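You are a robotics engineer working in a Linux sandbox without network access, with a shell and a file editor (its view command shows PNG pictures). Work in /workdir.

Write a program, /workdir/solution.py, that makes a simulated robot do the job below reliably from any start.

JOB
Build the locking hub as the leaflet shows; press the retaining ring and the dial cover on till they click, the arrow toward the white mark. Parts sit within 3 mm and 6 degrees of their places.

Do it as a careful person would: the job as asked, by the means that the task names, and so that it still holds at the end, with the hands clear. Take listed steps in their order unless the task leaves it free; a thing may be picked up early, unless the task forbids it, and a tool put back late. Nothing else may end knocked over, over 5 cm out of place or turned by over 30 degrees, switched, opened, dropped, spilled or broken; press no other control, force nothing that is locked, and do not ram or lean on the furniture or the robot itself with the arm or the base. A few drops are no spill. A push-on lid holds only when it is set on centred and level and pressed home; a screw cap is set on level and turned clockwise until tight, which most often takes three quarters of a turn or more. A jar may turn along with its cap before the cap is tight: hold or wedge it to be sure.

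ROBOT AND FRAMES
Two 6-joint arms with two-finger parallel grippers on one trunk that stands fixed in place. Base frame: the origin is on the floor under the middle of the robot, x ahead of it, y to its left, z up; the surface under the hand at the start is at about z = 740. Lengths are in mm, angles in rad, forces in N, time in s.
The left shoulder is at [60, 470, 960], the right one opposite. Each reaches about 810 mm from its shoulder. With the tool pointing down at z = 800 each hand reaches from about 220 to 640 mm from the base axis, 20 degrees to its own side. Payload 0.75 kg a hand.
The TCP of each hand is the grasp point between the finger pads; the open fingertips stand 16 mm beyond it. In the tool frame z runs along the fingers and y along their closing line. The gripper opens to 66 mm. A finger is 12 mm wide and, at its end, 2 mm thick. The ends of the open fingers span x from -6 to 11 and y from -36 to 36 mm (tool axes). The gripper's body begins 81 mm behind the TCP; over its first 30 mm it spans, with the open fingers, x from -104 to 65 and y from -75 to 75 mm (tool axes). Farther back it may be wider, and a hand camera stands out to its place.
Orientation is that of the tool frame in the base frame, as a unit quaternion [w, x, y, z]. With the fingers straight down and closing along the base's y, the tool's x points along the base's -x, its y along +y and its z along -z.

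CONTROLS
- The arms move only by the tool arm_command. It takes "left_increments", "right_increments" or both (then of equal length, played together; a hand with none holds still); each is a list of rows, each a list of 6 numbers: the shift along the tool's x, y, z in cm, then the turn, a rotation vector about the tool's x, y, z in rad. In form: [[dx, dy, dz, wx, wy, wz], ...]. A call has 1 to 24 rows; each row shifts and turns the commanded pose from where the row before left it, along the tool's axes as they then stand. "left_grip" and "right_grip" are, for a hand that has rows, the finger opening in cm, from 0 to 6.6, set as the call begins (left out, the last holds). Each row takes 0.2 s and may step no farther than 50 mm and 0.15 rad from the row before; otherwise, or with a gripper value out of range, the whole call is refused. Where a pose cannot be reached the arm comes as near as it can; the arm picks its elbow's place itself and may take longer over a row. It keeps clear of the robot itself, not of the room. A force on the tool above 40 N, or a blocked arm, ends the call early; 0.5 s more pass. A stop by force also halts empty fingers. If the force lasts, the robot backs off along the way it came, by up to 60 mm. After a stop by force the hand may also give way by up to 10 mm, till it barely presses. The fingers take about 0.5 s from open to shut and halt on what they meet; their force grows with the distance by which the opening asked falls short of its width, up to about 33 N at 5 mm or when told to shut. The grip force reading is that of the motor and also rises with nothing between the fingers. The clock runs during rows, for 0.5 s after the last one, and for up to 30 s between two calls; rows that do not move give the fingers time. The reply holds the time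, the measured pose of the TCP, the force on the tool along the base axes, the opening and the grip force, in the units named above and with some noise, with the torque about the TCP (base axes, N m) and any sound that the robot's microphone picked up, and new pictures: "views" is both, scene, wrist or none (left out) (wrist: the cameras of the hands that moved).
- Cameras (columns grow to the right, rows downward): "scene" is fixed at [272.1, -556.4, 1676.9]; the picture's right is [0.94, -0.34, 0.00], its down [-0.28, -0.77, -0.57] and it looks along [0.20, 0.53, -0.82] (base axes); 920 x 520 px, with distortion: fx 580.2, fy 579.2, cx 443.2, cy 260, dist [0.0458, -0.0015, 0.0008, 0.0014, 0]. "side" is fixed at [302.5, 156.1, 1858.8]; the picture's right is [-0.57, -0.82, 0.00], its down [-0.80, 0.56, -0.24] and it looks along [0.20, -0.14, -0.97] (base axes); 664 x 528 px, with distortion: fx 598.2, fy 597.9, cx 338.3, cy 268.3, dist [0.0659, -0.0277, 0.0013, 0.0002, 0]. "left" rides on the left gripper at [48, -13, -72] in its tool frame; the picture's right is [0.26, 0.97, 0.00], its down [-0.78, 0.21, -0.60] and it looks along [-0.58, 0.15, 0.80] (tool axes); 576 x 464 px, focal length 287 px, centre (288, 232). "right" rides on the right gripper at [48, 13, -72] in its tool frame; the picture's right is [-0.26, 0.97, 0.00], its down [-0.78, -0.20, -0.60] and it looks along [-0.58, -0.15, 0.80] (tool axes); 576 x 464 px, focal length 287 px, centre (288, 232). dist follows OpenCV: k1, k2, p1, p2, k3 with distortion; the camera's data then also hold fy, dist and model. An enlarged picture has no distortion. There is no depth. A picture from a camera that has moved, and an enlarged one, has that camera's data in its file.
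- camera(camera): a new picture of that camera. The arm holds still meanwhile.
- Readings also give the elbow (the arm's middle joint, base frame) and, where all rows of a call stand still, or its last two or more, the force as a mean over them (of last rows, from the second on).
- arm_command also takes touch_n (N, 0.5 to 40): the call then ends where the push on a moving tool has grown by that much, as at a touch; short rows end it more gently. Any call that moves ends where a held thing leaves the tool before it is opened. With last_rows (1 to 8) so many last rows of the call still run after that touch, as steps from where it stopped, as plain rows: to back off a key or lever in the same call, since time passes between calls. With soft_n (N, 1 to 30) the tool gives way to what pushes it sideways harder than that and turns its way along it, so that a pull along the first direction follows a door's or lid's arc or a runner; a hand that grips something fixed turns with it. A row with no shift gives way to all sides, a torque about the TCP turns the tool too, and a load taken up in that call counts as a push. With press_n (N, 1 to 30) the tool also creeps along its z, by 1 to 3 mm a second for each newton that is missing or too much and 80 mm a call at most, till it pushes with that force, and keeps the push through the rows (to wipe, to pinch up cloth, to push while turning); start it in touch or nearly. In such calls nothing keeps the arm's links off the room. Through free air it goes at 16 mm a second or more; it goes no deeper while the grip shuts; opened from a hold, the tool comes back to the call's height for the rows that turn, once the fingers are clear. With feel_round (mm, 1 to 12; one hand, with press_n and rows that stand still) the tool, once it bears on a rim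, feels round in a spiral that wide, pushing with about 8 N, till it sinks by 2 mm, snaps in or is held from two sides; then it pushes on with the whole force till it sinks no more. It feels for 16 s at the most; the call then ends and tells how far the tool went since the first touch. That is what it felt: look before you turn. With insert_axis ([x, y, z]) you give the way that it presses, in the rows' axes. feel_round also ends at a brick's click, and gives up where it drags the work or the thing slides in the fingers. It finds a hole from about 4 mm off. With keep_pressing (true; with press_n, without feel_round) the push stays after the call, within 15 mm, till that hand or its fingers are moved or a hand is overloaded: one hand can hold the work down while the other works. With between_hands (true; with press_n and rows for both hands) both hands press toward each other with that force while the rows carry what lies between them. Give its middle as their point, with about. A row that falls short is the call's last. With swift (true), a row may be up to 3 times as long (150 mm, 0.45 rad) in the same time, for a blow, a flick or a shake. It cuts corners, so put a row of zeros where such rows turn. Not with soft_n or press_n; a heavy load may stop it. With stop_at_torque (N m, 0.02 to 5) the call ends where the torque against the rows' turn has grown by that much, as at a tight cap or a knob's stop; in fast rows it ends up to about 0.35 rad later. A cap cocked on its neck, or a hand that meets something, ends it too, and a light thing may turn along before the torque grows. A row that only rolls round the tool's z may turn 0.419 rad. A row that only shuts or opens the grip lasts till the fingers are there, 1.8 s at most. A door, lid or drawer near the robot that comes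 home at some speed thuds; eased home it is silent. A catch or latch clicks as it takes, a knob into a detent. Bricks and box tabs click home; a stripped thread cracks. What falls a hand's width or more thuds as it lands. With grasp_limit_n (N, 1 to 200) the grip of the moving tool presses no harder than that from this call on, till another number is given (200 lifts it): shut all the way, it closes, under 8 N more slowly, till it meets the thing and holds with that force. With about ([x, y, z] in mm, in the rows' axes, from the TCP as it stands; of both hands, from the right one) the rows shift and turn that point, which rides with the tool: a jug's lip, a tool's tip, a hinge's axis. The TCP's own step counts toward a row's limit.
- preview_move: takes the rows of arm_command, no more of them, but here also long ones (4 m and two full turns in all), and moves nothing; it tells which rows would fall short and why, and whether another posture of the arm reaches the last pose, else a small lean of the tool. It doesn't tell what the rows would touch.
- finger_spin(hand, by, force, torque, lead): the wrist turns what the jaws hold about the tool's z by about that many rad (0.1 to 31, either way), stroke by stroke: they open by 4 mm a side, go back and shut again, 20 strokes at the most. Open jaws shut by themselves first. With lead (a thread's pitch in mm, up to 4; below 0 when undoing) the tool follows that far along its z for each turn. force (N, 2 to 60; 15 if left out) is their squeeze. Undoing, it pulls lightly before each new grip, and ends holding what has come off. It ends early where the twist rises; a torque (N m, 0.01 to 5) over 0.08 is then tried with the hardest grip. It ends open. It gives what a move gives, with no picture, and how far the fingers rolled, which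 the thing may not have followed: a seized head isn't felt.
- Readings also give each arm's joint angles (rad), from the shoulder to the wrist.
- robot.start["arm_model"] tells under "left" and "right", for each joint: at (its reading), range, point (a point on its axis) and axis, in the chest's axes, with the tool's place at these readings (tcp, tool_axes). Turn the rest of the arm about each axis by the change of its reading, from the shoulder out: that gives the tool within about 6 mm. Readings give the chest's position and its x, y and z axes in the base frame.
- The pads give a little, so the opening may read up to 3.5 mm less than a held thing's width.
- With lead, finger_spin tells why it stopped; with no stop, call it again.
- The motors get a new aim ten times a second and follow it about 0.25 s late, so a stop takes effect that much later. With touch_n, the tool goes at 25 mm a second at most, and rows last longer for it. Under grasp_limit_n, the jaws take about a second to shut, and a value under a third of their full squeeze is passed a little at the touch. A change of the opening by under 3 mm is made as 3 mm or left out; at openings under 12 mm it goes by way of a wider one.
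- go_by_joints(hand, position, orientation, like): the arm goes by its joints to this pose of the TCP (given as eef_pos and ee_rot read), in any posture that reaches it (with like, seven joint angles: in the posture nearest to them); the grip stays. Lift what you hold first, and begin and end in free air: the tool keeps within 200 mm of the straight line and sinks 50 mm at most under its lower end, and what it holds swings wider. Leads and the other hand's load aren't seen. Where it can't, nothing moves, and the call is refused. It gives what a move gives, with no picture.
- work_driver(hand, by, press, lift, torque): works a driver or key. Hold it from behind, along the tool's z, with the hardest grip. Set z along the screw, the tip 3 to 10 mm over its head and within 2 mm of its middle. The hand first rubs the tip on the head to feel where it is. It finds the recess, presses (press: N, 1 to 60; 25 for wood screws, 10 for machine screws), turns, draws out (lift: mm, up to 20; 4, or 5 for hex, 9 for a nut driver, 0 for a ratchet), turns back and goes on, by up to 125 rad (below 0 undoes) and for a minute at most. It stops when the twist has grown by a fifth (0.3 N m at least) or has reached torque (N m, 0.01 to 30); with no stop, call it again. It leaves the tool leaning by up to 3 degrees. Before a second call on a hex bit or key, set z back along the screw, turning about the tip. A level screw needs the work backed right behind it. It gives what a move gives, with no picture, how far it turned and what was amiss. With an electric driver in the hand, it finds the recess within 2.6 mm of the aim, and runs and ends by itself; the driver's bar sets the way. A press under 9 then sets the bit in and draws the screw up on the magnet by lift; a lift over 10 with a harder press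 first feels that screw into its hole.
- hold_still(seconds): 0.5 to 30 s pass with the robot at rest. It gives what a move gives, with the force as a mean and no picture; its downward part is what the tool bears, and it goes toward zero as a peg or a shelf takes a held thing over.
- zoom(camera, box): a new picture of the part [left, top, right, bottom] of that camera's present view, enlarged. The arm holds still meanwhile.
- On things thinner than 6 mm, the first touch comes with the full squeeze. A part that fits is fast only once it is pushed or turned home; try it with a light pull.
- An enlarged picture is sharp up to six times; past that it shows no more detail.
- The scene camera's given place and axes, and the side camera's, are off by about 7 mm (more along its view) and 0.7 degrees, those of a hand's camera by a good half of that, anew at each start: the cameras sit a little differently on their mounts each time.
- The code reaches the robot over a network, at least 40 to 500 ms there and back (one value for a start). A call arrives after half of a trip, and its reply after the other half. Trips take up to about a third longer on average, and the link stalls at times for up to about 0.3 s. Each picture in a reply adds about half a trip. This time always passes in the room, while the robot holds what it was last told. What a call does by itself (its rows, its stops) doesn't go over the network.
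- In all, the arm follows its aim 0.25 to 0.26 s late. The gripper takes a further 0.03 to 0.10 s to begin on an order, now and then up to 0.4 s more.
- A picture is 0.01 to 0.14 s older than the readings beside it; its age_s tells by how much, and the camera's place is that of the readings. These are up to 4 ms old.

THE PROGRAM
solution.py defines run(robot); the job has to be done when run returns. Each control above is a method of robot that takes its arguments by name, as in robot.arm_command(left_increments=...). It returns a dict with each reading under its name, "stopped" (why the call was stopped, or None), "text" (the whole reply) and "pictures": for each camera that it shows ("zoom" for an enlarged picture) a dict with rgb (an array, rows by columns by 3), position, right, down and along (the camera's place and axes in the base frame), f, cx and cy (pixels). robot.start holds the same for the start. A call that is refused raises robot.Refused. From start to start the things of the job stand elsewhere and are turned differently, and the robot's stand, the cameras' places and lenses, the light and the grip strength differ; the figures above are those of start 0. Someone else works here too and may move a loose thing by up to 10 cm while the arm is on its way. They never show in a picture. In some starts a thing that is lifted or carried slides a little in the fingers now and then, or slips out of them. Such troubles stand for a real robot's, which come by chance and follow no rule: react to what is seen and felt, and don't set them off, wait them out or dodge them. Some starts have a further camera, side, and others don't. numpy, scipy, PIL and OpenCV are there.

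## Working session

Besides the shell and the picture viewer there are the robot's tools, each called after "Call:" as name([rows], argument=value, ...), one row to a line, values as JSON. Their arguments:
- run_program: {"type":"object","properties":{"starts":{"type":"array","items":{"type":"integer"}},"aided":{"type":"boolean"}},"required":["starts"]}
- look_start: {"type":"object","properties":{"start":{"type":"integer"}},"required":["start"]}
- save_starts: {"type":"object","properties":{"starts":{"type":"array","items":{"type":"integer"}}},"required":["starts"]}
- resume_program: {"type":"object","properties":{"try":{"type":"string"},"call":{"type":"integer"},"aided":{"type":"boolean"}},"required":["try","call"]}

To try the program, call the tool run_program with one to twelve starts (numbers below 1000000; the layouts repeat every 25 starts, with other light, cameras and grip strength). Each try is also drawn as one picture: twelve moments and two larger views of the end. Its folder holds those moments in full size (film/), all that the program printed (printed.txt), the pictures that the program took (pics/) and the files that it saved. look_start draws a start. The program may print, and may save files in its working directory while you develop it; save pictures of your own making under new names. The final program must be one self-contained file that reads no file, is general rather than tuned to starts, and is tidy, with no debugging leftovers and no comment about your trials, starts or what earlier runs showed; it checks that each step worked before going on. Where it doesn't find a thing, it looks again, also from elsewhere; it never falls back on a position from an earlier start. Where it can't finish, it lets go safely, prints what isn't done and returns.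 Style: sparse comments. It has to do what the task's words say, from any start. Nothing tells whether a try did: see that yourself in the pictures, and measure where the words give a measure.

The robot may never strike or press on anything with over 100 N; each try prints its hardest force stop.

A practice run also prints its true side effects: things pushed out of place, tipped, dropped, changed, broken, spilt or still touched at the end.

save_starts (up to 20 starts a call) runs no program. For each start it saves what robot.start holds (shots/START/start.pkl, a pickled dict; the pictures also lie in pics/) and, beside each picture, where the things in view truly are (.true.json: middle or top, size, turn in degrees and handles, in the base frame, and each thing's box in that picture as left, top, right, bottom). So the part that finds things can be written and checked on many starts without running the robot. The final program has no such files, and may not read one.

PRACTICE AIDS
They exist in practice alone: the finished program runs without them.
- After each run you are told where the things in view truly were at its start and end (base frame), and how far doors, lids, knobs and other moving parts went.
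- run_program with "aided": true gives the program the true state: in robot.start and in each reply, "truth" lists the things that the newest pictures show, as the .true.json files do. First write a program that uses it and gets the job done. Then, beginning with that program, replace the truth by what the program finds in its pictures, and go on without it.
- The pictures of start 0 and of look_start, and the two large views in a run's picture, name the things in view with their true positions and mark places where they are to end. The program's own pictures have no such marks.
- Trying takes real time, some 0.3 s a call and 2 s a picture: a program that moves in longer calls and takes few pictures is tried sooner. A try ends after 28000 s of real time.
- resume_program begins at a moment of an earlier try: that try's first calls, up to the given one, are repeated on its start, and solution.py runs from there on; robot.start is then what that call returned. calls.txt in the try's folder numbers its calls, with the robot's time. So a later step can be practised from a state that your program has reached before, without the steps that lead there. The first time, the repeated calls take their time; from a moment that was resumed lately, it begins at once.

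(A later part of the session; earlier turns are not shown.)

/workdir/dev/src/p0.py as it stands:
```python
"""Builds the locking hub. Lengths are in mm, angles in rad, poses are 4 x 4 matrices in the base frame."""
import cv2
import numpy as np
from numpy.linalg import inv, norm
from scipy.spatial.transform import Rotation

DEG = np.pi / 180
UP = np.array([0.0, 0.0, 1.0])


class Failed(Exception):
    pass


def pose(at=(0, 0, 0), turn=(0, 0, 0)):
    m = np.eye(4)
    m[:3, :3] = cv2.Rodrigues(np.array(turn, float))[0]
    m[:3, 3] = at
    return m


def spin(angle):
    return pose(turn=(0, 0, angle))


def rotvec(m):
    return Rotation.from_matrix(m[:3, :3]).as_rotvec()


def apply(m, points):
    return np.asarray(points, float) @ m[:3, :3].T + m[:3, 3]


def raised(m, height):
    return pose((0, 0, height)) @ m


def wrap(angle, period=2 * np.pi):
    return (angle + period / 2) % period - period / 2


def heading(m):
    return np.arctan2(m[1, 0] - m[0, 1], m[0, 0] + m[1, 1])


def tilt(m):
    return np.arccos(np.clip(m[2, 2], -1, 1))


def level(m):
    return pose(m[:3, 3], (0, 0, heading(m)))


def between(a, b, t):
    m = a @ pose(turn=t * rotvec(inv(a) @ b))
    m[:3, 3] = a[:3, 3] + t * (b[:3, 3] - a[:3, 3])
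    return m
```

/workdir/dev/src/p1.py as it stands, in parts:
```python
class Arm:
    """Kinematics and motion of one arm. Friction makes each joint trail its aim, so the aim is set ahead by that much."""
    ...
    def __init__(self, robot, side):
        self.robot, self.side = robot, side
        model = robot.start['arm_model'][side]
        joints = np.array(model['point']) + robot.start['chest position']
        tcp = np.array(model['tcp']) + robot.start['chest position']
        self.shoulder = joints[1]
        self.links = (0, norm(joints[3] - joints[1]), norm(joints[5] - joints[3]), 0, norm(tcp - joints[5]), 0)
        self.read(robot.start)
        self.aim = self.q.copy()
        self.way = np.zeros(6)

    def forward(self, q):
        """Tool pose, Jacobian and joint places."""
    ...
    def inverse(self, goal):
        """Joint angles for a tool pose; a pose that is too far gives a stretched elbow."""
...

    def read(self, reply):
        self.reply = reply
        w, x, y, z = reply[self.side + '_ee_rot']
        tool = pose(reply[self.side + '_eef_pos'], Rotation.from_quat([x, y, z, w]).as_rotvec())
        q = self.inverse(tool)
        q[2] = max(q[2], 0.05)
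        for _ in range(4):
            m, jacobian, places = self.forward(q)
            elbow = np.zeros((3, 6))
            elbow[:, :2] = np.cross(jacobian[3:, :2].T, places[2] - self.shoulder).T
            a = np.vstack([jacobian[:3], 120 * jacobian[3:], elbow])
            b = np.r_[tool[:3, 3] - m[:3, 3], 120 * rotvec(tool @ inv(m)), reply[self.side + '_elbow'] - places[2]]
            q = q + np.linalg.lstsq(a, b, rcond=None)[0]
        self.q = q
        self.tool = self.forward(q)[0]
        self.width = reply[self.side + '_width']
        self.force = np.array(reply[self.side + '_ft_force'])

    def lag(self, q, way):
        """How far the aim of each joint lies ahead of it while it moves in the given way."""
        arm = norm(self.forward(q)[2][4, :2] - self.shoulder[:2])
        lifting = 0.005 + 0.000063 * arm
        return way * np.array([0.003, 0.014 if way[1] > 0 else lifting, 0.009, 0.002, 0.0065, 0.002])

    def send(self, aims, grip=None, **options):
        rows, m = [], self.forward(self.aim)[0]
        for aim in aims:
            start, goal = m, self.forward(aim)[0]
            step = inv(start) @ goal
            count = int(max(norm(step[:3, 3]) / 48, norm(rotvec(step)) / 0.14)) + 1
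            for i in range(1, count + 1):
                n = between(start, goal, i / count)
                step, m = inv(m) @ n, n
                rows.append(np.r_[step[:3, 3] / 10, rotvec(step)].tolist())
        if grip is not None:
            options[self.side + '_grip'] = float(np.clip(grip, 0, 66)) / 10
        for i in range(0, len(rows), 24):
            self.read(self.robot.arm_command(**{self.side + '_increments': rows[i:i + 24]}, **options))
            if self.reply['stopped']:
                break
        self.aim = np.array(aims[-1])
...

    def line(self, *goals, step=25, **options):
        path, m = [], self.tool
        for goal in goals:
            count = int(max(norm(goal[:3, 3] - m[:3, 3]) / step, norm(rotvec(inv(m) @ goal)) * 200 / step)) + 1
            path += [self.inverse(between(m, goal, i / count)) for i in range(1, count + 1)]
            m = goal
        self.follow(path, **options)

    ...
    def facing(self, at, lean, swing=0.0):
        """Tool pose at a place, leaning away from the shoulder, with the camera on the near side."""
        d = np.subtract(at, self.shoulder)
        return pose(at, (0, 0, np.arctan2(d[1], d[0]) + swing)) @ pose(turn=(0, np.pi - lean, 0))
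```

```bash
cd /workdir/dev; cat > e5.py <<'E'
import pickle
np.set_printoptions(precision=1,suppress=True,linewidth=170)
def run(robot):
    R=Arm(robot,'right');L=Arm(robot,'left');log=[]
    L.line(L.facing([300,400,1000],0),step=40)
    def snd(aims,tag):
        R.send(aims);log.append((tag,R.aim.copy(),R.q.copy(),{k:v for k,v in R.reply.items() if 'right' in k}))
    for P,lean in [([560,-130,900],22)]:
        G0=R.facing(P,lean*DEG);q0=R.inverse(G0)
        snd([R.aim+(q0-R.aim)*t for t in np.linspace(.1,1,10)],'go')
        way=np.sign(R.inverse(raised(G0,-5))-q0+1e-6)
        for back,n in((.01,2),(.01,6),(.03,6)):
          for i in range(4):
            q=q0
            a0=q+R.lag(q,-way)-way*back;a1=q+R.lag(q,way)
            snd([a0,a0]+[a1-way*back*(n-1-k)/max(1,n-1) for k in range(n)],'uni')
        for i in range(1,16):
            q=R.inverse(raised(G0,-i*1.));snd([q+R.lag(q,way)],'desc')
        for j in range(6):
            for i in range(8): snd([R.aim+way[j]*np.eye(6)[j]*.001],'j%d'%j)
    pickle.dump(log,open('log.pkl','wb'))
E
cat src/p0.py src/p1.py e5.py > ../solution.py
```

```text
(no output)
```

Call:
run_program(starts=[0])

```text
start 0: the program ran to its end; ended at 84 s after 77 calls; force stops 0; side effects: none; picture: runs/010_start0/film.png
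truly, at the start (base frame, mm): thrust washer middle [539.0, 275.0, 762.0], turned -65.0 degrees; drive gear middle [576.0, 364.0, 759.0], turned -170.0 degrees; return spring middle [374.0, -4.0, 747.0], turned -129.0 degrees; dial spring middle [412.0, -87.0, 746.0], turned -127.0 degrees; clutch ring middle [498.0, -266.0, 746.0], turned 100.0 degrees; cam cup middle [380.0, -301.0, 753.0], turned -125.0 degrees; retaining ring middle [577.0, 193.0, 762.0], turned -65.0 degrees; dial cover middle [651.0, -325.0, 766.0], turned -162.0 degrees
truly, at the end (base frame, mm): thrust washer middle [539.0, 275.0, 762.0], turned -65.0 degrees; drive gear middle [576.0, 364.0, 759.0], turned -170.0 degrees; return spring middle [374.0, -4.0, 747.0], turned -129.0 degrees; dial spring middle [412.0, -87.0, 746.0], turned -127.0 degrees; clutch ring middle [498.0, -266.0, 746.0], turned 100.0 degrees; cam cup middle [380.0, -301.0, 753.0], turned -125.0 degrees; retaining ring middle [577.0, 193.0, 762.0], turned -65.0 degrees; dial cover middle [651.0, -325.0, 766.0], turned -162.0 degrees; leaflet middle [864.0, -50.0, 873.0], turned -90.0 degrees; parts board middle [608.0, 257.0, 750.0], turned -65.0 degrees
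```

```bash
cd /workdir; python3 -c "
import pickle,numpy as np
np.set_printoptions(precision=1,suppress=True,linewidth=170)
L=pickle.load(open('runs/010_start0/log.pkl','rb'));t0,a0,q0,r0=L[1]
for t,a,q,r in L[1:]:
    print(t,(a-a0)*1e3,(q-q0)*1e3,(np.array(r['right_joint angles'])-r0['right_joint angles'])[[0,1,3,4,5,6]]*1e3,np.array(r['right_eef_pos'])-r0['right_eef_pos'])
" | tr -s ' '
```

```text
uni [0. 0. 0. 0. 0. 0.] [0. 0. 0. 0. 0. 0.] [0. 0. 0. 0. 0. 0.] [0. 0. 0.]
uni [0. 0. 0. 0. 0. 0.] [-6.4 2.8 -4. 4.2 4.1 -8.3] [-5. 2. -2. 4. 3. -7.] [ 1.8 -2.6 -0.5]
uni [0. 0. 0. 0. 0. 0.] [ -3.9 8.6 -15.8 6.9 10.8 -7.3] [ -2. 7. -14. 0. 10. -2.] [ 1.8 0. -0.2]
uni [0. 0. 0. 0. 0. 0.] [-5.9 -0.3 -0.3 5.9 1.8 -8.5] [-5. -2. 1. 2. 0. -5.] [ 1.1 -2.3 0.2]
uni [0. 0. 0. 0. 0. 0.] [-6.7 4.3 -3.5 4.9 1.8 -9.4] [-5. 2. -2. -2. 0. -4.] [ 1.8 -2.4 -1.4]
uni [0. 0. 0. 0. 0. 0.] [-5.3 7.4 -9. -0.1 5.2 -5.2] [-5. 5. -6. -2. 2. -5.] [ 2.3 -2.3 -1.5]
uni [0. 0. 0. 0. 0. 0.] [-8.4 4.5 -2.1 6.6 -0.6 -9.3] [-9. 4. -2. 5. -2. -9.] [ 2.5 -3.1 -1.9]
uni [0. 0. 0. 0. 0. 0.] [-7.3 4.6 -0.6 8.3 -1. -7.3] [-5. 4. -2. 4. 0. -4.] [ 1.7 -2.4 -2.5]
uni [0. 0. 0. 0. 0. 0.] [ -6.5 -0.5 -1. 1.1 2.8 -11.3] [-7. -3. 1. 0. 0. -9.] [ 1.9 -3.3 0.5]
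uni [0. 0. 0. 0. 0. 0.] [ -8.6 4.2 2.1 5.2 -5.9 -15.5] [ -7. 2. 5. 2. -11. -12.] [ 2.5 -3.5 -2.8]
uni [0. 0. 0. 0. 0. 0.] [ -8. 4.6 -2.2 9.3 -0.8 -14.7] [ -7. 4. -2. 5. -2. -11.] [ 2.1 -2.4 -1.9]
uni [0. 0. 0. 0. 0. 0.] [ -8.4 4.4 -3.7 9.1 2.1 -16.9] [ -7. 2. -2. 5. 0. -12.] [ 2.1 -2.8 -1.4]
desc [ 0. 0.9 1.7 -0. -2.7 0. ] [ -7.9 4.2 3.4 9.4 -4.1 -14.8] [ -7. 2. 5. 5. -5. -12.] [ 1.3 -2.9 -3.4]
desc [ 0. 1.9 3.4 0. -5.3 0. ] [ -7.5 6.3 3.9 6.6 -4.9 -12.4] [ -7. 5. 5. 5. -7. -12.] [ 1.4 -3.1 -4.8]
desc [ 0. 2.8 5.1 -0. -8. 0. ] [-4.5 7.8 4.3 7.3 -7.3 -9.7] [-3. 7. 5. 5. -9. -9.] [ 0.5 -1.4 -5.7]
desc [ 0. 3.8 6.8 -0. -10.6 -0. ] [ -4.4 7.7 6.3 6.9 -11.4 -10.1] [ -3. 7. 7. 5. -12. -9.] [ 0.7 -1.3 -6.1]
desc [ 0. 4.8 8.5 -0. -13.2 -0. ] [ -4.4 7.7 6.3 6.9 -11.4 -10.1] [ -3. 7. 7. 5. -12. -9.] [ 0.7 -1.3 -6.1]
desc [ 0. 5.8 10.1 -0. -15.9 -0. ] [ -4.5 8. 10.8 6.7 -17.4 -10.2] [ -3. 7. 10. 5. -18. -9.] [ 0.8 -1.4 -7.5]
desc [ 0. 6.8 11.7 -0. -18.5 -0. ] [ -4.2 12.9 8.4 7. -16.5 -9.4] [ -3. 11. 10. 5. -19. -9.] [ 0.7 -1.2 -9.6]
desc [ 0. 7.8 13.3 0. -21.1 -0. ] [ -4.1 12.9 9.3 6.6 -19.6 -9.8] [ -3. 12. 10. 5. -21. -9.] [ 1. -1. -9.7]
desc [ 0. 8.8 14.9 0. -23.7 -0. ] [ -3.9 15.9 8.1 6. -19.4 -10.4] [ -3. 14. 10. 5. -23. -9.] [ 1.1 -1. -11.1]
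desc [ 0. 9.8 16.5 -0. -26.3 -0. ] [ -4. 16.2 9.5 5.9 -22.3 -10.4] [ -3. 16. 10. 5. -25. -9.] [ 1.3 -0.9 -11.6]
desc [ 0. 10.8 18.1 0. -28.9 -0. ] [ -3.7 16.1 15.4 6.3 -27.8 -10.4] [ -3. 16. 15. 5. -28. -9.] [ 0.7 -1. -13.3]
desc [ 0. 11.9 19.6 -0. -31.5 -0. ] [ -3.7 16.1 15.8 6.3 -28.3 -10.5] [ -3. 16. 15. 5. -28. -9.] [ 0.7 -1. -13.4]
desc [ 0. 12.9 21.2 -0. -34.1 -0. ] [ -4.8 17.6 14.9 9.3 -30.1 -12.1] [ -3. 16. 15. 5. -30. -9.] [ 1. -0.8 -13.8]
desc [ 0. 14. 22.7 0. -36.6 0. ] [ -5.3 17.7 17.4 9.1 -30.7 -11.8] [ -3. 16. 19. 5. -33. -9.] [ 0.8 -1.4 -14.7]
desc [ 0. 15. 24.2 -0. -39.2 -0. ] [ -4.9 19.8 15.4 8. -31.6 -11.5] [ -3. 18. 19. 5. -37. -9.] [ 1.1 -1.2 -15.2]
j0 [ 1. 15. 24.2 -0. -39.2 -0. ] [ -4.9 19.8 15.4 8. -31.6 -11.5] [ -3. 18. 19. 5. -37. -9.] [ 1.1 -1.2 -15.2]
j0 [ 2. 15. 24.2 -0. -39.2 -0. ] [ -4.8 19.8 18.9 8.3 -35.1 -11.5] [ -3. 18. 20. 5. -38. -9.] [ 0.8 -1.2 -16.2]
j0 [ 3. 15. 24.2 -0. -39.2 -0. ] [ -3.6 20.8 21.3 5.7 -38.1 -8.2] [ -3. 19. 20. 5. -38. -9.] [ 0.7 -1.1 -17.5]
j0 [ 4. 15. 24.2 -0. -39.2 -0. ] [ -3.5 21.1 21.5 7. -37.7 -10.7] [ -3. 21. 20. 5. -38. -9.] [ 0.5 -0.9 -17.8]
j0 [ 5. 15. 24.2 -0. -39.2 -0. ] [ -3.1 21.1 21.5 7.6 -37.7 -10.7] [ -2. 21. 20. 5. -38. -9.] [ 0.3 -0.6 -17.8]
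j0 [ 6. 15. 24.2 -0. -39.2 -0. ] [ -2.6 21. 22.2 10.8 -38.3 -11.7] [ 0. 21. 20. 5. -38. -7.] [ -0.3 0.1 -17.9]
j0 [ 7. 15. 24.2 -0. -39.2 -0. ] [ -1.5 21. 23.2 12.4 -39.5 -11.7] [ 0. 21. 22. 5. -40. -5.] [ -0.9 0.9 -18.2]
j0 [ 8. 15. 24.2 -0. -39.2 -0. ] [ 2. 20.8 28.5 5.6 -45.1 -4.4] [ 2. 21. 26. 5. -42. -4.] [ -1.6 1.3 -19.6]
j1 [ 8. 16. 24.2 -0. -39.2 -0. ] [ 2. 20.8 28.5 5.6 -45.1 -4.4] [ 2. 21. 26. 5. -42. -4.] [ -1.6 1.3 -19.6]
j1 [ 8. 17. 24.2 -0. -39.2 -0. ] [ 2.6 20.8 32.7 4.8 -47. -3.6] [ 2. 21. 31. 5. -45. -4.] [ -2.4 1.1 -21. ]
j1 [ 8. 18. 24.2 -0. -39.2 -0. ] [ 2.5 20.8 32.7 4.7 -46.8 -3.6] [ 2. 21. 31. 5. -45. -4.] [ -2.4 1. -21. ]
j1 [ 8. 19. 24.2 -0. -39.2 -0. ] [ 2.3 20.6 33.2 6. -49.1 -4.4] [ 2. 21. 31. 5. -47. -4.] [ -2.2 1.2 -20.9]
j1 [ 8. 20. 24.2 -0. -39.2 -0. ] [ 2.3 20.7 33.8 6. -50. -4.4] [ 2. 21. 31. 5. -49. -4.] [ -2.2 1.2 -21.1]
j1 [ 8. 21. 24.2 -0. -39.2 -0. ] [ 2.5 20.9 36.8 4.7 -51.4 -3.7] [ 4. 21. 36. 5. -51. -2.] [ -2.6 0.9 -22.2]
j1 [ 8. 22. 24.2 -0. -39.2 -0. ] [ 3.1 20.8 37.8 8.6 -52.8 -7.6] [ 4. 21. 36. 5. -51. -5.] [ -3.2 1.7 -22.4]
j1 [ 8. 23. 24.2 -0. -39.2 -0. ] [ 3.5 20.9 37.6 6.8 -52.3 -6.5] [ 4. 21. 36. 5. -51. -5.] [ -3.2 1.7 -22.4]
j2 [ 8. 23. 25.2 -0. -39.2 -0. ] [ 3.6 20.8 37.8 9.4 -52.7 -7.6] [ 4. 21. 36. 9. -51. -5.] [ -3.5 2.1 -22.4]
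j2 [ 8. 23. 26.2 -0. -39.2 -0. ] [ 3.7 20.8 37.8 9.5 -52.9 -7.6] [ 4. 21. 36. 9. -51. -5.] [ -3.5 2.2 -22.4]
j2 [ 8. 23. 27.2 -0. -39.2 -0. ] [ 3.7 20.8 37.8 9.5 -52.9 -7.6] [ 4. 21. 36. 9. -51. -5.] [ -3.5 2.2 -22.4]
j2 [ 8. 23. 28.2 -0. -39.2 -0. ] [ 3.2 20.9 41.4 10.9 -51.1 -8. ] [ 4. 21. 40. 9. -51. -5.] [ -4.5 1.4 -23.9]
j2 [ 8. 23. 29.2 -0. -39.2 -0. ] [ 3.3 20.8 42.5 11. -51.8 -8. ] [ 4. 21. 41. 9. -51. -5.] [ -4.7 1.3 -24.2]
j2 [ 8. 23. 30.2 -0. -39.2 -0. ] [ 3.3 20.8 42.5 11. -51.8 -8. ] [ 4. 21. 41. 9. -51. -5.] [ -4.7 1.3 -24.2]
j2 [ 8. 23. 31.2 -0. -39.2 -0. ] [ 3.3 20.8 42.5 11. -51.8 -8. ] [ 4. 21. 41. 9. -51. -5.] [ -4.7 1.3 -24.2]
j2 [ 8. 23. 32.2 -0. -39.2 -0. ] [ 3.2 20.7 44.1 10.9 -52.7 -8. ] [ 4. 21. 43. 9. -52. -7.] [ -4.9 1.1 -24.6]
j3 [ 8. 23. 32.2 1. -39.2 -0. ] [ 3.2 20.7 44.1 10.9 -52.7 -8. ] [ 4. 21. 43. 9. -52. -7.] [ -4.9 1.1 -24.6]
j3 [ 8. 23. 32.2 2. -39.2 -0. ] [ 3.3 20.6 44.3 10.3 -54.4 -7.7] [ 4. 21. 43. 9. -54. -7.] [ -4.7 1.2 -24.5]
j3 [ 8. 23. 32.2 3. -39.2 -0. ] [ 3.3 20.7 44.6 10.3 -54.8 -7.7] [ 4. 21. 43. 9. -54. -7.] [ -4.7 1.2 -24.6]
j3 [ 8. 23. 32.2 4. -39.2 -0. ] [ 3.4 20.6 45.2 12.9 -55.6 -8.8] [ 4. 21. 43. 12. -54. -7.] [ -5. 1.6 -24.7]
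j3 [ 8. 23. 32.2 5. -39.2 -0. ] [ 3.4 20.6 45.2 12.9 -55.6 -8.8] [ 4. 21. 43. 12. -54. -7.] [ -5. 1.6 -24.7]
j3 [ 8. 23. 32.2 6. -39.2 -0. ] [ 3.4 20.6 45.2 12.9 -55.6 -8.8] [ 4. 21. 43. 12. -54. -7.] [ -5. 1.6 -24.7]
j3 [ 8. 23. 32.2 7. -39.2 -0. ] [ 3.4 20.6 45.2 12.9 -55.6 -8.8] [ 4. 21. 43. 12. -54. -7.] [ -5. 1.6 -24.7]
j3 [ 8. 23. 32.2 8. -39.2 -0. ] [ 3.2 23.9 43.3 15.3 -53.4 -10.4] [ 5. 23. 43. 12. -54. -7.] [ -5.3 1.7 -26.2]
j4 [ 8. 23. 32.2 8. -40.2 -0. ] [ 3.7 28.8 39.2 15.8 -49.6 -10. ] [ 5. 26. 43. 12. -54. -7.] [ -5.7 1.9 -27.8]
j4 [ 8. 23. 32.2 8. -41.2 -0. ] [ 4. 28.8 39.9 14.6 -48.2 -9.3] [ 5. 26. 43. 12. -52. -7.] [ -6.1 1.7 -28.2]
j4 [ 8. 23. 32.2 8. -42.2 -0. ] [ 4. 28.8 39.9 14.6 -48.2 -9.3] [ 5. 26. 43. 12. -52. -7.] [ -6.1 1.7 -28.2]
j4 [ 8. 23. 32.2 8. -43.2 -0. ] [ 4.1 28.9 39.8 14.8 -48.4 -9.3] [ 5. 26. 43. 12. -52. -7.] [ -6.1 1.8 -28.2]
j4 [ 8. 23. 32.2 8. -44.2 -0. ] [ 4.2 28.8 39.9 14.9 -48.2 -9.3] [ 5. 26. 43. 12. -51. -7.] [ -6.2 1.8 -28.2]
j4 [ 8. 23. 32.2 8. -45.2 -0. ] [ 3.8 29. 39.2 17.2 -47.1 -10. ] [ 5. 26. 43. 12. -51. -7.] [ -6.2 1.9 -28.2]
j4 [ 8. 23. 32.2 8. -46.2 -0. ] [ 3.8 29. 39.2 17.2 -47.1 -10. ] [ 5. 26. 43. 14. -51. -7.] [ -6.2 1.9 -28.2]
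j4 [ 8. 23. 32.2 8. -47.2 -0. ] [ 3.4 28.9 39.3 16.6 -46.7 -10. ] [ 5. 26. 43. 14. -51. -7.] [ -6.1 1.5 -28.2]
j5 [ 8. 23. 32.2 8. -47.2 1. ] [ 3.4 29. 39.3 16.7 -46.8 -10. ] [ 5. 26. 43. 14. -51. -7.] [ -6.1 1.6 -28.2]
j5 [ 8. 23. 32.2 8. -47.2 2. ] [ 3.4 29. 39.3 16.7 -46.8 -10. ] [ 5. 26. 43. 14. -51. -7.] [ -6.1 1.6 -28.2]
j5 [ 8. 23. 32.2 8. -47.2 3. ] [ 3.4 29. 39.3 16.7 -46.8 -10. ] [ 5. 26. 43. 14. -51. -7.] [ -6.1 1.6 -28.2]
j5 [ 8. 23. 32.2 8. -47.2 4. ] [ 3.4 29. 39.3 16.7 -46.8 -10. ] [ 5. 26. 43. 14. -51. -7.] [ -6.1 1.6 -28.2]
j5 [ 8. 23. 32.2 8. -47.2 5. ] [ 3.4 29. 39.3 16.7 -46.8 -10. ] [ 5. 26. 43. 14. -51. -7.] [ -6.1 1.6 -28.2]
j5 [ 8. 23. 32.2 8. -47.2 6. ] [ 3.3 28.9 39.5 17. -47.6 -1.9] [ 5. 26. 43. 14. -51. 1.] [ -6. 1.6 -28.2]
j5 [ 8. 23. 32.2 8. -47.2 7. ] [ 3.4 28.9 39.5 17.2 -47.6 -1.9] [ 5. 26. 43. 14. -51. 1.] [ -6.1 1.7 -28.2]
j5 [ 8. 23. 32.2 8. -47.2 8. ] [ 3.4 28.9 39.5 17.2 -47.6 -1.9] [ 5. 26. 43. 14. -52. 1.] [ -6.1 1.7 -28.2]
```

```bash
cd /workdir/dev; python3 - <<'E'
s=open('src/p1.py').read()
a=s.index("    def read(self, reply):");b=s.index("    def line(self")
s=s[:a]+'''    def read(self, reply):
        self.reply = reply
        w, x, y, z = reply[self.side + '_ee_rot']
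        self.tool = pose(reply[self.side + '_eef_pos'], Rotation.from_quat([x, y, z, w]).as_rotvec())
        self.q = self.inverse(self.tool)
        self.width = reply[self.side + '_width']
        self.force = np.array(reply[self.side + '_ft_force'])

    def lag(self, q, way):
        """How far the aim of each joint lies ahead of it while it moves in the given way."""
        radius = norm(self.forward(q)[2][4, :2] - self.shoulder[:2])
        lifting = 0.005 + 0.000063 * radius
        return way * np.array([0.003, 0.012 if way[1] > 0 else lifting, 0.008, 0.002, 0.006, 0.002])

    def send(self, aims, grip=None, **options):
        rows, m = [], self.forward(self.aim)[0]
        for aim in aims:
            start, goal = m, self.forward(aim)[0]
            step = inv(start) @ goal
            count = int(max(norm(step[:3, 3]) / 48, norm(rotvec(step)) / 0.14)) + 1
            for i in range(1, count + 1):
                n = between(start, goal, i / count)
                step, m = inv(m) @ n, n
                rows.append(np.r_[step[:3, 3] / 10, rotvec(step)].tolist())
        if grip is not None:
            options[self.side + '_grip'] = float(np.clip(grip, 0, 66)) / 10
        self.aim = np.array(aims[-1])
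        for i in range(0, len(rows), 24):
            self.read(self.robot.arm_command(**{self.side + '_increments': rows[i:i + 24]}, **options))
            if self.reply['stopped']:
                self.aim = self.q
                break

    def follow(self, path, **options):
        """Runs through joint positions in free air; where the joints end tells where their aim lies."""
        last, way, run, aims = self.q, np.zeros(6), np.zeros(6), []
        for q in path:
            step = q - last
            now = np.where(abs(step) > 0.001, np.sign(step), way)
            run = run * (now == way) + abs(step)
            aims.append(q + np.where(now != 0, self.lag(q, now), self.aim - self.q))
            last, way = q, now
        self.send(aims, **options)
        if not self.reply['stopped']:
            lead = np.clip(self.aim - self.q, self.lag(last, -np.ones(6)), self.lag(last, np.ones(6)))
            self.aim = self.q + np.where(run > 0.02, self.lag(last, way), lead)

    def nudge(self, goal, f):
        """One small step toward a pose; a joint that must turn round gets most of its lag at once."""
        step = self.inverse(goal) - self.q
        way = np.sign(step) * (abs(step) > [0.0007, 0.004, 0.003, 0.003, 0.003, 0.003])
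        lead, least = self.aim - self.q, self.lag(self.q, way) * f
        self.send([self.q + step + np.where(way * (least - lead) > 0, least, lead)])

'''+s[b:]
s=s.replace("        self.way = np.zeros(6)\n","")
open('src/p1.py','w').write(s)
E
cat > e6.py <<'E'
np.set_printoptions(precision=1,suppress=True,linewidth=170)
def run(robot):
    R=Arm(robot,'right');L=Arm(robot,'left');log=[]
    L.line(L.facing([300,400,1000],0),step=40)
    for P,lean in [([560,-130,900],25),([400,-350,880],10)]:
      for f,gr in (([-2,.7,-2,-2,-2,-2],.5),([.3,.7,.3,0,.3,0],.5),([.3,.7,.3,0,.3,0],.15),([.7,.8,.7,0,.7,0],.3)):
        rng=np.random.default_rng(0);A=[]
        for i in range(5):
            G=pose(rng.normal(0,5,3))@R.facing(P,lean*DEG)
            R.line(pose(rng.normal(0,10,3))@raised(G,50),raised(G,12));E=[]
            for k in range(7):
                g=between(R.tool,G,gr);g[:2,3]=G[:2,3];g[2,3]=min(R.tool[2,3],G[2,3]+max(0,8-2*k))
                E.append([norm(R.tool[:2,3]-G[:2,3]),R.tool[2,3]-G[2,3],1e3*norm(rotvec(inv(G)@R.tool))]);R.nudge(g,np.array(f))
            E.append([norm(R.tool[:2,3]-G[:2,3]),R.tool[2,3]-G[2,3],1e3*norm(rotvec(inv(G)@R.tool))]);A.append(E)
        A=np.array(A);print(f,gr);print(A[:,:,0]);print('z',A[:,:,1].mean(0),A[:,-1,1],'rot',A[:,:,2].mean(0))
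E
cat src/p0.py src/p1.py e6.py > ../solution.py
```

```text
(no output)
```

Call:
run_program(starts=[0])

```text
start 0: the program ran to its end; ended at 310 s after 321 calls; force stops 0; side effects: none; picture: runs/011_start0/film.png
truly, at the start (base frame, mm): thrust washer middle [539.0, 275.0, 762.0], turned -65.0 degrees; drive gear middle [576.0, 364.0, 759.0], turned -170.0 degrees; return spring middle [374.0, -4.0, 747.0], turned -129.0 degrees; dial spring middle [412.0, -87.0, 746.0], turned -127.0 degrees; clutch ring middle [498.0, -266.0, 746.0], turned 100.0 degrees; cam cup middle [380.0, -301.0, 753.0], turned -125.0 degrees; retaining ring middle [577.0, 193.0, 762.0], turned -65.0 degrees; dial cover middle [651.0, -325.0, 766.0], turned -162.0 degrees
truly, at the end (base frame, mm): thrust washer middle [539.0, 275.0, 762.0], turned -65.0 degrees; drive gear middle [576.0, 364.0, 759.0], turned -170.0 degrees; return spring middle [374.0, -4.0, 747.0], turned -129.0 degrees; dial spring middle [412.0, -87.0, 746.0], turned -127.0 degrees; clutch ring middle [498.0, -266.0, 746.0], turned 100.0 degrees; cam cup middle [380.0, -301.0, 753.0], turned -125.0 degrees; retaining ring middle [577.0, 193.0, 762.0], turned -65.0 degrees; dial cover middle [651.0, -325.0, 766.0], turned -162.0 degrees; parts board middle [608.0, 257.0, 750.0], turned -65.0 degrees
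1.  1.1 1.  0.6 0.5 0.5 0.9]
 [2.1 2.  2.9 1.1 1.1 1.7 0.9 1.1]
 [1.3 1.1 1.5 0.6 1.3 1.2 1.3 1. ]
 [1.1 1.8 2.  0.9 1.1 1.7 0.7 0.8]
 [1.  1.4 1.6 1.8 1.7 0.5 1.2 1.4]]
z [13.3  7.7  5.8  2.6  1.2  0.2 -1.7 -2.4] [-5.2 -1.  -1.5 -3.3 -1.3] rot [7.2 5.6 5.  4.4 4.7 5.6 5.5 4.2]
[0.3, 0.7, 0.3, 0, 0.3, 0] 0.5
[[2.  1.  1.  1.9 1.3 1.6 0.6 0.7]
 [0.4 1.2 2.4 0.8 0.6 1.2 1.2 0.3]
 [2.8 0.9 0.2 0.2 0.5 1.2 1.3 1. ]
 [0.3 1.  1.2 1.4 0.5 0.3 0.4 1.3]
 [0.4 0.6 0.5 0.7 1.3 1.1 0.9 1.2]]
z [12.3  7.5  6.3  4.1  1.3 -0.  -1.  -1.6] [ 1.3 -0.3 -2.9 -2.3 -3.7] rot [4.3 2.6 4.3 4.7 4.7 5.  3.7 2.7]
[0.3, 0.7, 0.3, 0, 0.3, 0] 0.15
[[1.7 0.5 0.4 1.  1.3 1.1 0.9 1. ]
 [2.4 2.3 2.2 2.3 0.3 0.6 0.4 1.1]
 [1.4 1.4 0.3 1.  1.  1.  0.9 0.6]
 [1.4 0.5 0.4 0.7 0.7 0.2 1.9 0.7]
 [0.8 0.7 0.4 0.6 0.8 0.8 0.9 1. ]]
z [12.7  7.7  4.8  2.9  1.5 -1.  -1.5 -2.9] [-2.8 -2.  -3.4 -4.3 -1.9] rot [4.6 6.4 6.7 6.7 6.  7.2 4.9 6.2]
[0.7, 0.8, 0.7, 0, 0.7, 0] 0.3
[[1.3 0.6 0.6 0.8 0.5 0.4 0.4 0.5]
 [1.3 1.2 3.2 0.6 0.8 2.2 2.6 1.2]
 [0.5 1.9 0.6 1.  1.  0.3 0.8 0.7]
 [1.9 0.7 0.5 1.7 0.7 0.2 0.2 1.3]
 [0.5 0.4 0.7 0.7 0.8 0.7 2.7 3.2]]
z [12.8  6.5  4.9  2.   1.   1.1 -0.7 -3.3] [-2.9 -4.1 -0.5 -0.6 -8.6] rot [4.4 5.8 6.5 4.8 5.1 5.6 7.9 7.7]
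[-2, 0.7, -2, -2, -2, -2] 0.5
[[3.  1.9 1.9 0.5 0.5 3.3 1.6 0.8]
 [1.4 1.9 0.4 0.4 0.9 1.1 1.  1.3]
 [0.8 1.8 0.8 0.7 0.9 0.9 0.9 0.3]
 [1.9 1.6 1.  1.8 1.7 0.9 1.  0.8]
 [1.8 1.7 0.9 2.  2.  0.2 0.1 0.7]]
z [12.5  7.2  5.4  2.9  1.8  0.4 -0.8 -1.2] [-0.4 -1.9 -0.8 -2.3 -0.5] rot [7.7 4.4 5.5 5.8 5.9 6.5 6.7 5. ]
[0.3, 0.7, 0.3, 0, 0.3, 0] 0.5
[[1.7 0.8 1.2 1.1 0.9 1.  0.4 0.8]
 [3.5 2.5 1.7 0.7 1.  0.9 1.  1. ]
 [1.9 1.3 1.  0.9 0.2 0.4 0.5 0.3]
 [2.5 1.8 1.8 2.4 0.6 0.5 0.7 0.6]
 [2.8 2.3 1.  0.8 1.8 1.5 0.9 1. ]]
z [12.1  7.1  5.5  4.3  1.8 -0.1 -0.9 -1.2] [-1.6 -2.9 -0.9 -0.2 -0.6] rot [7.5 7.1 4.  5.4 5.7 4.1 4.2 3.2]
[0.3, 0.7, 0.3, 0, 0.3, 0] 0.15
[[6.1 0.6 0.1 1.6 1.5 0.3 0.2 0.6]
 [5.1 4.2 1.3 1.9 2.2 2.5 1.  1.3]
 [4.5 2.3 0.6 3.2 2.7 1.  0.9 1.2]
 [1.3 1.4 0.6 0.8 0.5 0.8 1.  0.8]
 [1.8 1.1 0.6 0.1 0.5 0.4 0.5 0.2]]
z [11.   6.   5.5  3.8  2.  -0.6 -1.5 -2.1] [-1.8 -4.2 -0.5 -2.1 -2. ] rot [ 6.6 10.7  9.   7.9  9.4 11.9 12.2 10.3]
[0.7, 0.8, 0.7, 0, 0.7, 0] 0.3
[[1.2 1.  1.5 0.1 0.3 0.6 0.9 0.5]
 [3.7 2.4 0.9 0.3 0.3 0.5 0.4 0.9]
 [3.  0.8 0.5 0.2 0.7 1.7 1.8 1.1]
 [2.6 1.  1.1 0.6 0.3 0.2 0.1 0.1]
 [2.4 1.  0.4 0.8 0.2 0.9 0.4 0.5]]
z [11.6  7.1  5.8  3.8  1.7 -0.3 -0.7 -1.1] [-0.  -1.7 -1.8 -1.4 -0.9] rot [6.6 7.7 7.2 5.9 5.9 5.2 5.  4.5]
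```

```bash
cd /workdir; cat runs/011_start0/printed.txt
```

```text
[-2, 0.7, -2, -2, -2, -2] 0.5
[[1.5 1.  1.1 1.  0.6 0.5 0.5 0.9]
 [2.1 2.  2.9 1.1 1.1 1.7 0.9 1.1]
 [1.3 1.1 1.5 0.6 1.3 1.2 1.3 1. ]
 [1.1 1.8 2.  0.9 1.1 1.7 0.7 0.8]
 [1.  1.4 1.6 1.8 1.7 0.5 1.2 1.4]]
z [13.3  7.7  5.8  2.6  1.2  0.2 -1.7 -2.4] [-5.2 -1.  -1.5 -3.3 -1.3] rot [7.2 5.6 5.  4.4 4.7 5.6 5.5 4.2]
[0.3, 0.7, 0.3, 0, 0.3, 0] 0.5
[[2.  1.  1.  1.9 1.3 1.6 0.6 0.7]
 [0.4 1.2 2.4 0.8 0.6 1.2 1.2 0.3]
 [2.8 0.9 0.2 0.2 0.5 1.2 1.3 1. ]
 [0.3 1.  1.2 1.4 0.5 0.3 0.4 1.3]
 [0.4 0.6 0.5 0.7 1.3 1.1 0.9 1.2]]
z [12.3  7.5  6.3  4.1  1.3 -0.  -1.  -1.6] [ 1.3 -0.3 -2.9 -2.3 -3.7] rot [4.3 2.6 4.3 4.7 4.7 5.  3.7 2.7]
[0.3, 0.7, 0.3, 0, 0.3, 0] 0.15
[[1.7 0.5 0.4 1.  1.3 1.1 0.9 1. ]
 [2.4 2.3 2.2 2.3 0.3 0.6 0.4 1.1]
 [1.4 1.4 0.3 1.  1.  1.  0.9 0.6]
 [1.4 0.5 0.4 0.7 0.7 0.2 1.9 0.7]
 [0.8 0.7 0.4 0.6 0.8 0.8 0.9 1. ]]
z [12.7  7.7  4.8  2.9  1.5 -1.  -1.5 -2.9] [-2.8 -2.  -3.4 -4.3 -1.9] rot [4.6 6.4 6.7 6.7 6.  7.2 4.9 6.2]
[0.7, 0.8, 0.7, 0, 0.7, 0] 0.3
[[1.3 0.6 0.6 0.8 0.5 0.4 0.4 0.5]
 [1.3 1.2 3.2 0.6 0.8 2.2 2.6 1.2]
 [0.5 1.9 0.6 1.  1.  0.3 0.8 0.7]
 [1.9 0.7 0.5 1.7 0.7 0.2 0.2 1.3]
 [0.5 0.4 0.7 0.7 0.8 0.7 2.7 3.2]]
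z [12.8  6.5  4.9  2.   1.   1.1 -0.7 -3.3] [-2.9 -4.1 -0.5 -0.6 -8.6] rot [4.4 5.8 6.5 4.8 5.1 5.6 7.9 7.7]
[-2, 0.7, -2, -2, -2, -2] 0.5
[[3.  1.9 1.9 0.5 0.5 3.3 1.6 0.8]
 [1.4 1.9 0.4 0.4 0.9 1.1 1.  1.3]
 [0.8 1.8 0.8 0.7 0.9 0.9 0.9 0.3]
 [1.9 1.6 1.  1.8 1.7 0.9 1.  0.8]
 [1.8 1.7 0.9 2.  2.  0.2 0.1 0.7]]
z [12.5  7.2  5.4  2.9  1.8  0.4 -0.8 -1.2] [-0.4 -1.9 -0.8 -2.3 -0.5] rot [7.7 4.4 5.5 5.8 5.9 6.5 6.7 5. ]
[0.3, 0.7, 0.3, 0, 0.3, 0] 0.5
[[1.7 0.8 1.2 1.1 0.9 1.  0.4 0.8]
 [3.5 2.5 1.7 0.7 1.  0.9 1.  1. ]
 [1.9 1.3 1.  0.9 0.2 0.4 0.5 0.3]
 [2.5 1.8 1.8 2.4 0.6 0.5 0.7 0.6]
 [2.8 2.3 1.  0.8 1.8 1.5 0.9 1. ]]
z [12.1  7.1  5.5  4.3  1.8 -0.1 -0.9 -1.2] [-1.6 -2.9 -0.9 -0.2 -0.6] rot [7.5 7.1 4.  5.4 5.7 4.1 4.2 3.2]
[0.3, 0.7, 0.3, 0, 0.3, 0] 0.15
[[6.1 0.6 0.1 1.6 1.5 0.3 0.2 0.6]
 [5.1 4.2 1.3 1.9 2.2 2.5 1.  1.3]
 [4.5 2.3 0.6 3.2 2.7 1.  0.9 1.2]
 [1.3 1.4 0.6 0.8 0.5 0.8 1.  0.8]
 [1.8 1.1 0.6 0.1 0.5 0.4 0.5 0.2]]
z [11.   6.   5.5  3.8  2.  -0.6 -1.5 -2.1] [-1.8 -4.2 -0.5 -2.1 -2. ] rot [ 6.6 10.7  9.   7.9  9.4 11.9 12.2 10.3]
[0.7, 0.8, 0.7, 0, 0.7, 0] 0.3
[[1.2 1.  1.5 0.1 0.3 0.6 0.9 0.5]
 [3.7 2.4 0.9 0.3 0.3 0.5 0.4 0.9]
 [3.  0.8 0.5 0.2 0.7 1.7 1.8 1.1]
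 [2.6 1.  1.1 0.6 0.3 0.2 0.1 0.1]
 [2.4 1.  0.4 0.8 0.2 0.9 0.4 0.5]]
z [11.6  7.1  5.8  3.8  1.7 -0.3 -0.7 -1.1] [-0.  -1.7 -1.8 -1.4 -0.9] rot [6.6 7.7 7.2 5.9 5.9 5.2 5.  4.5]
```

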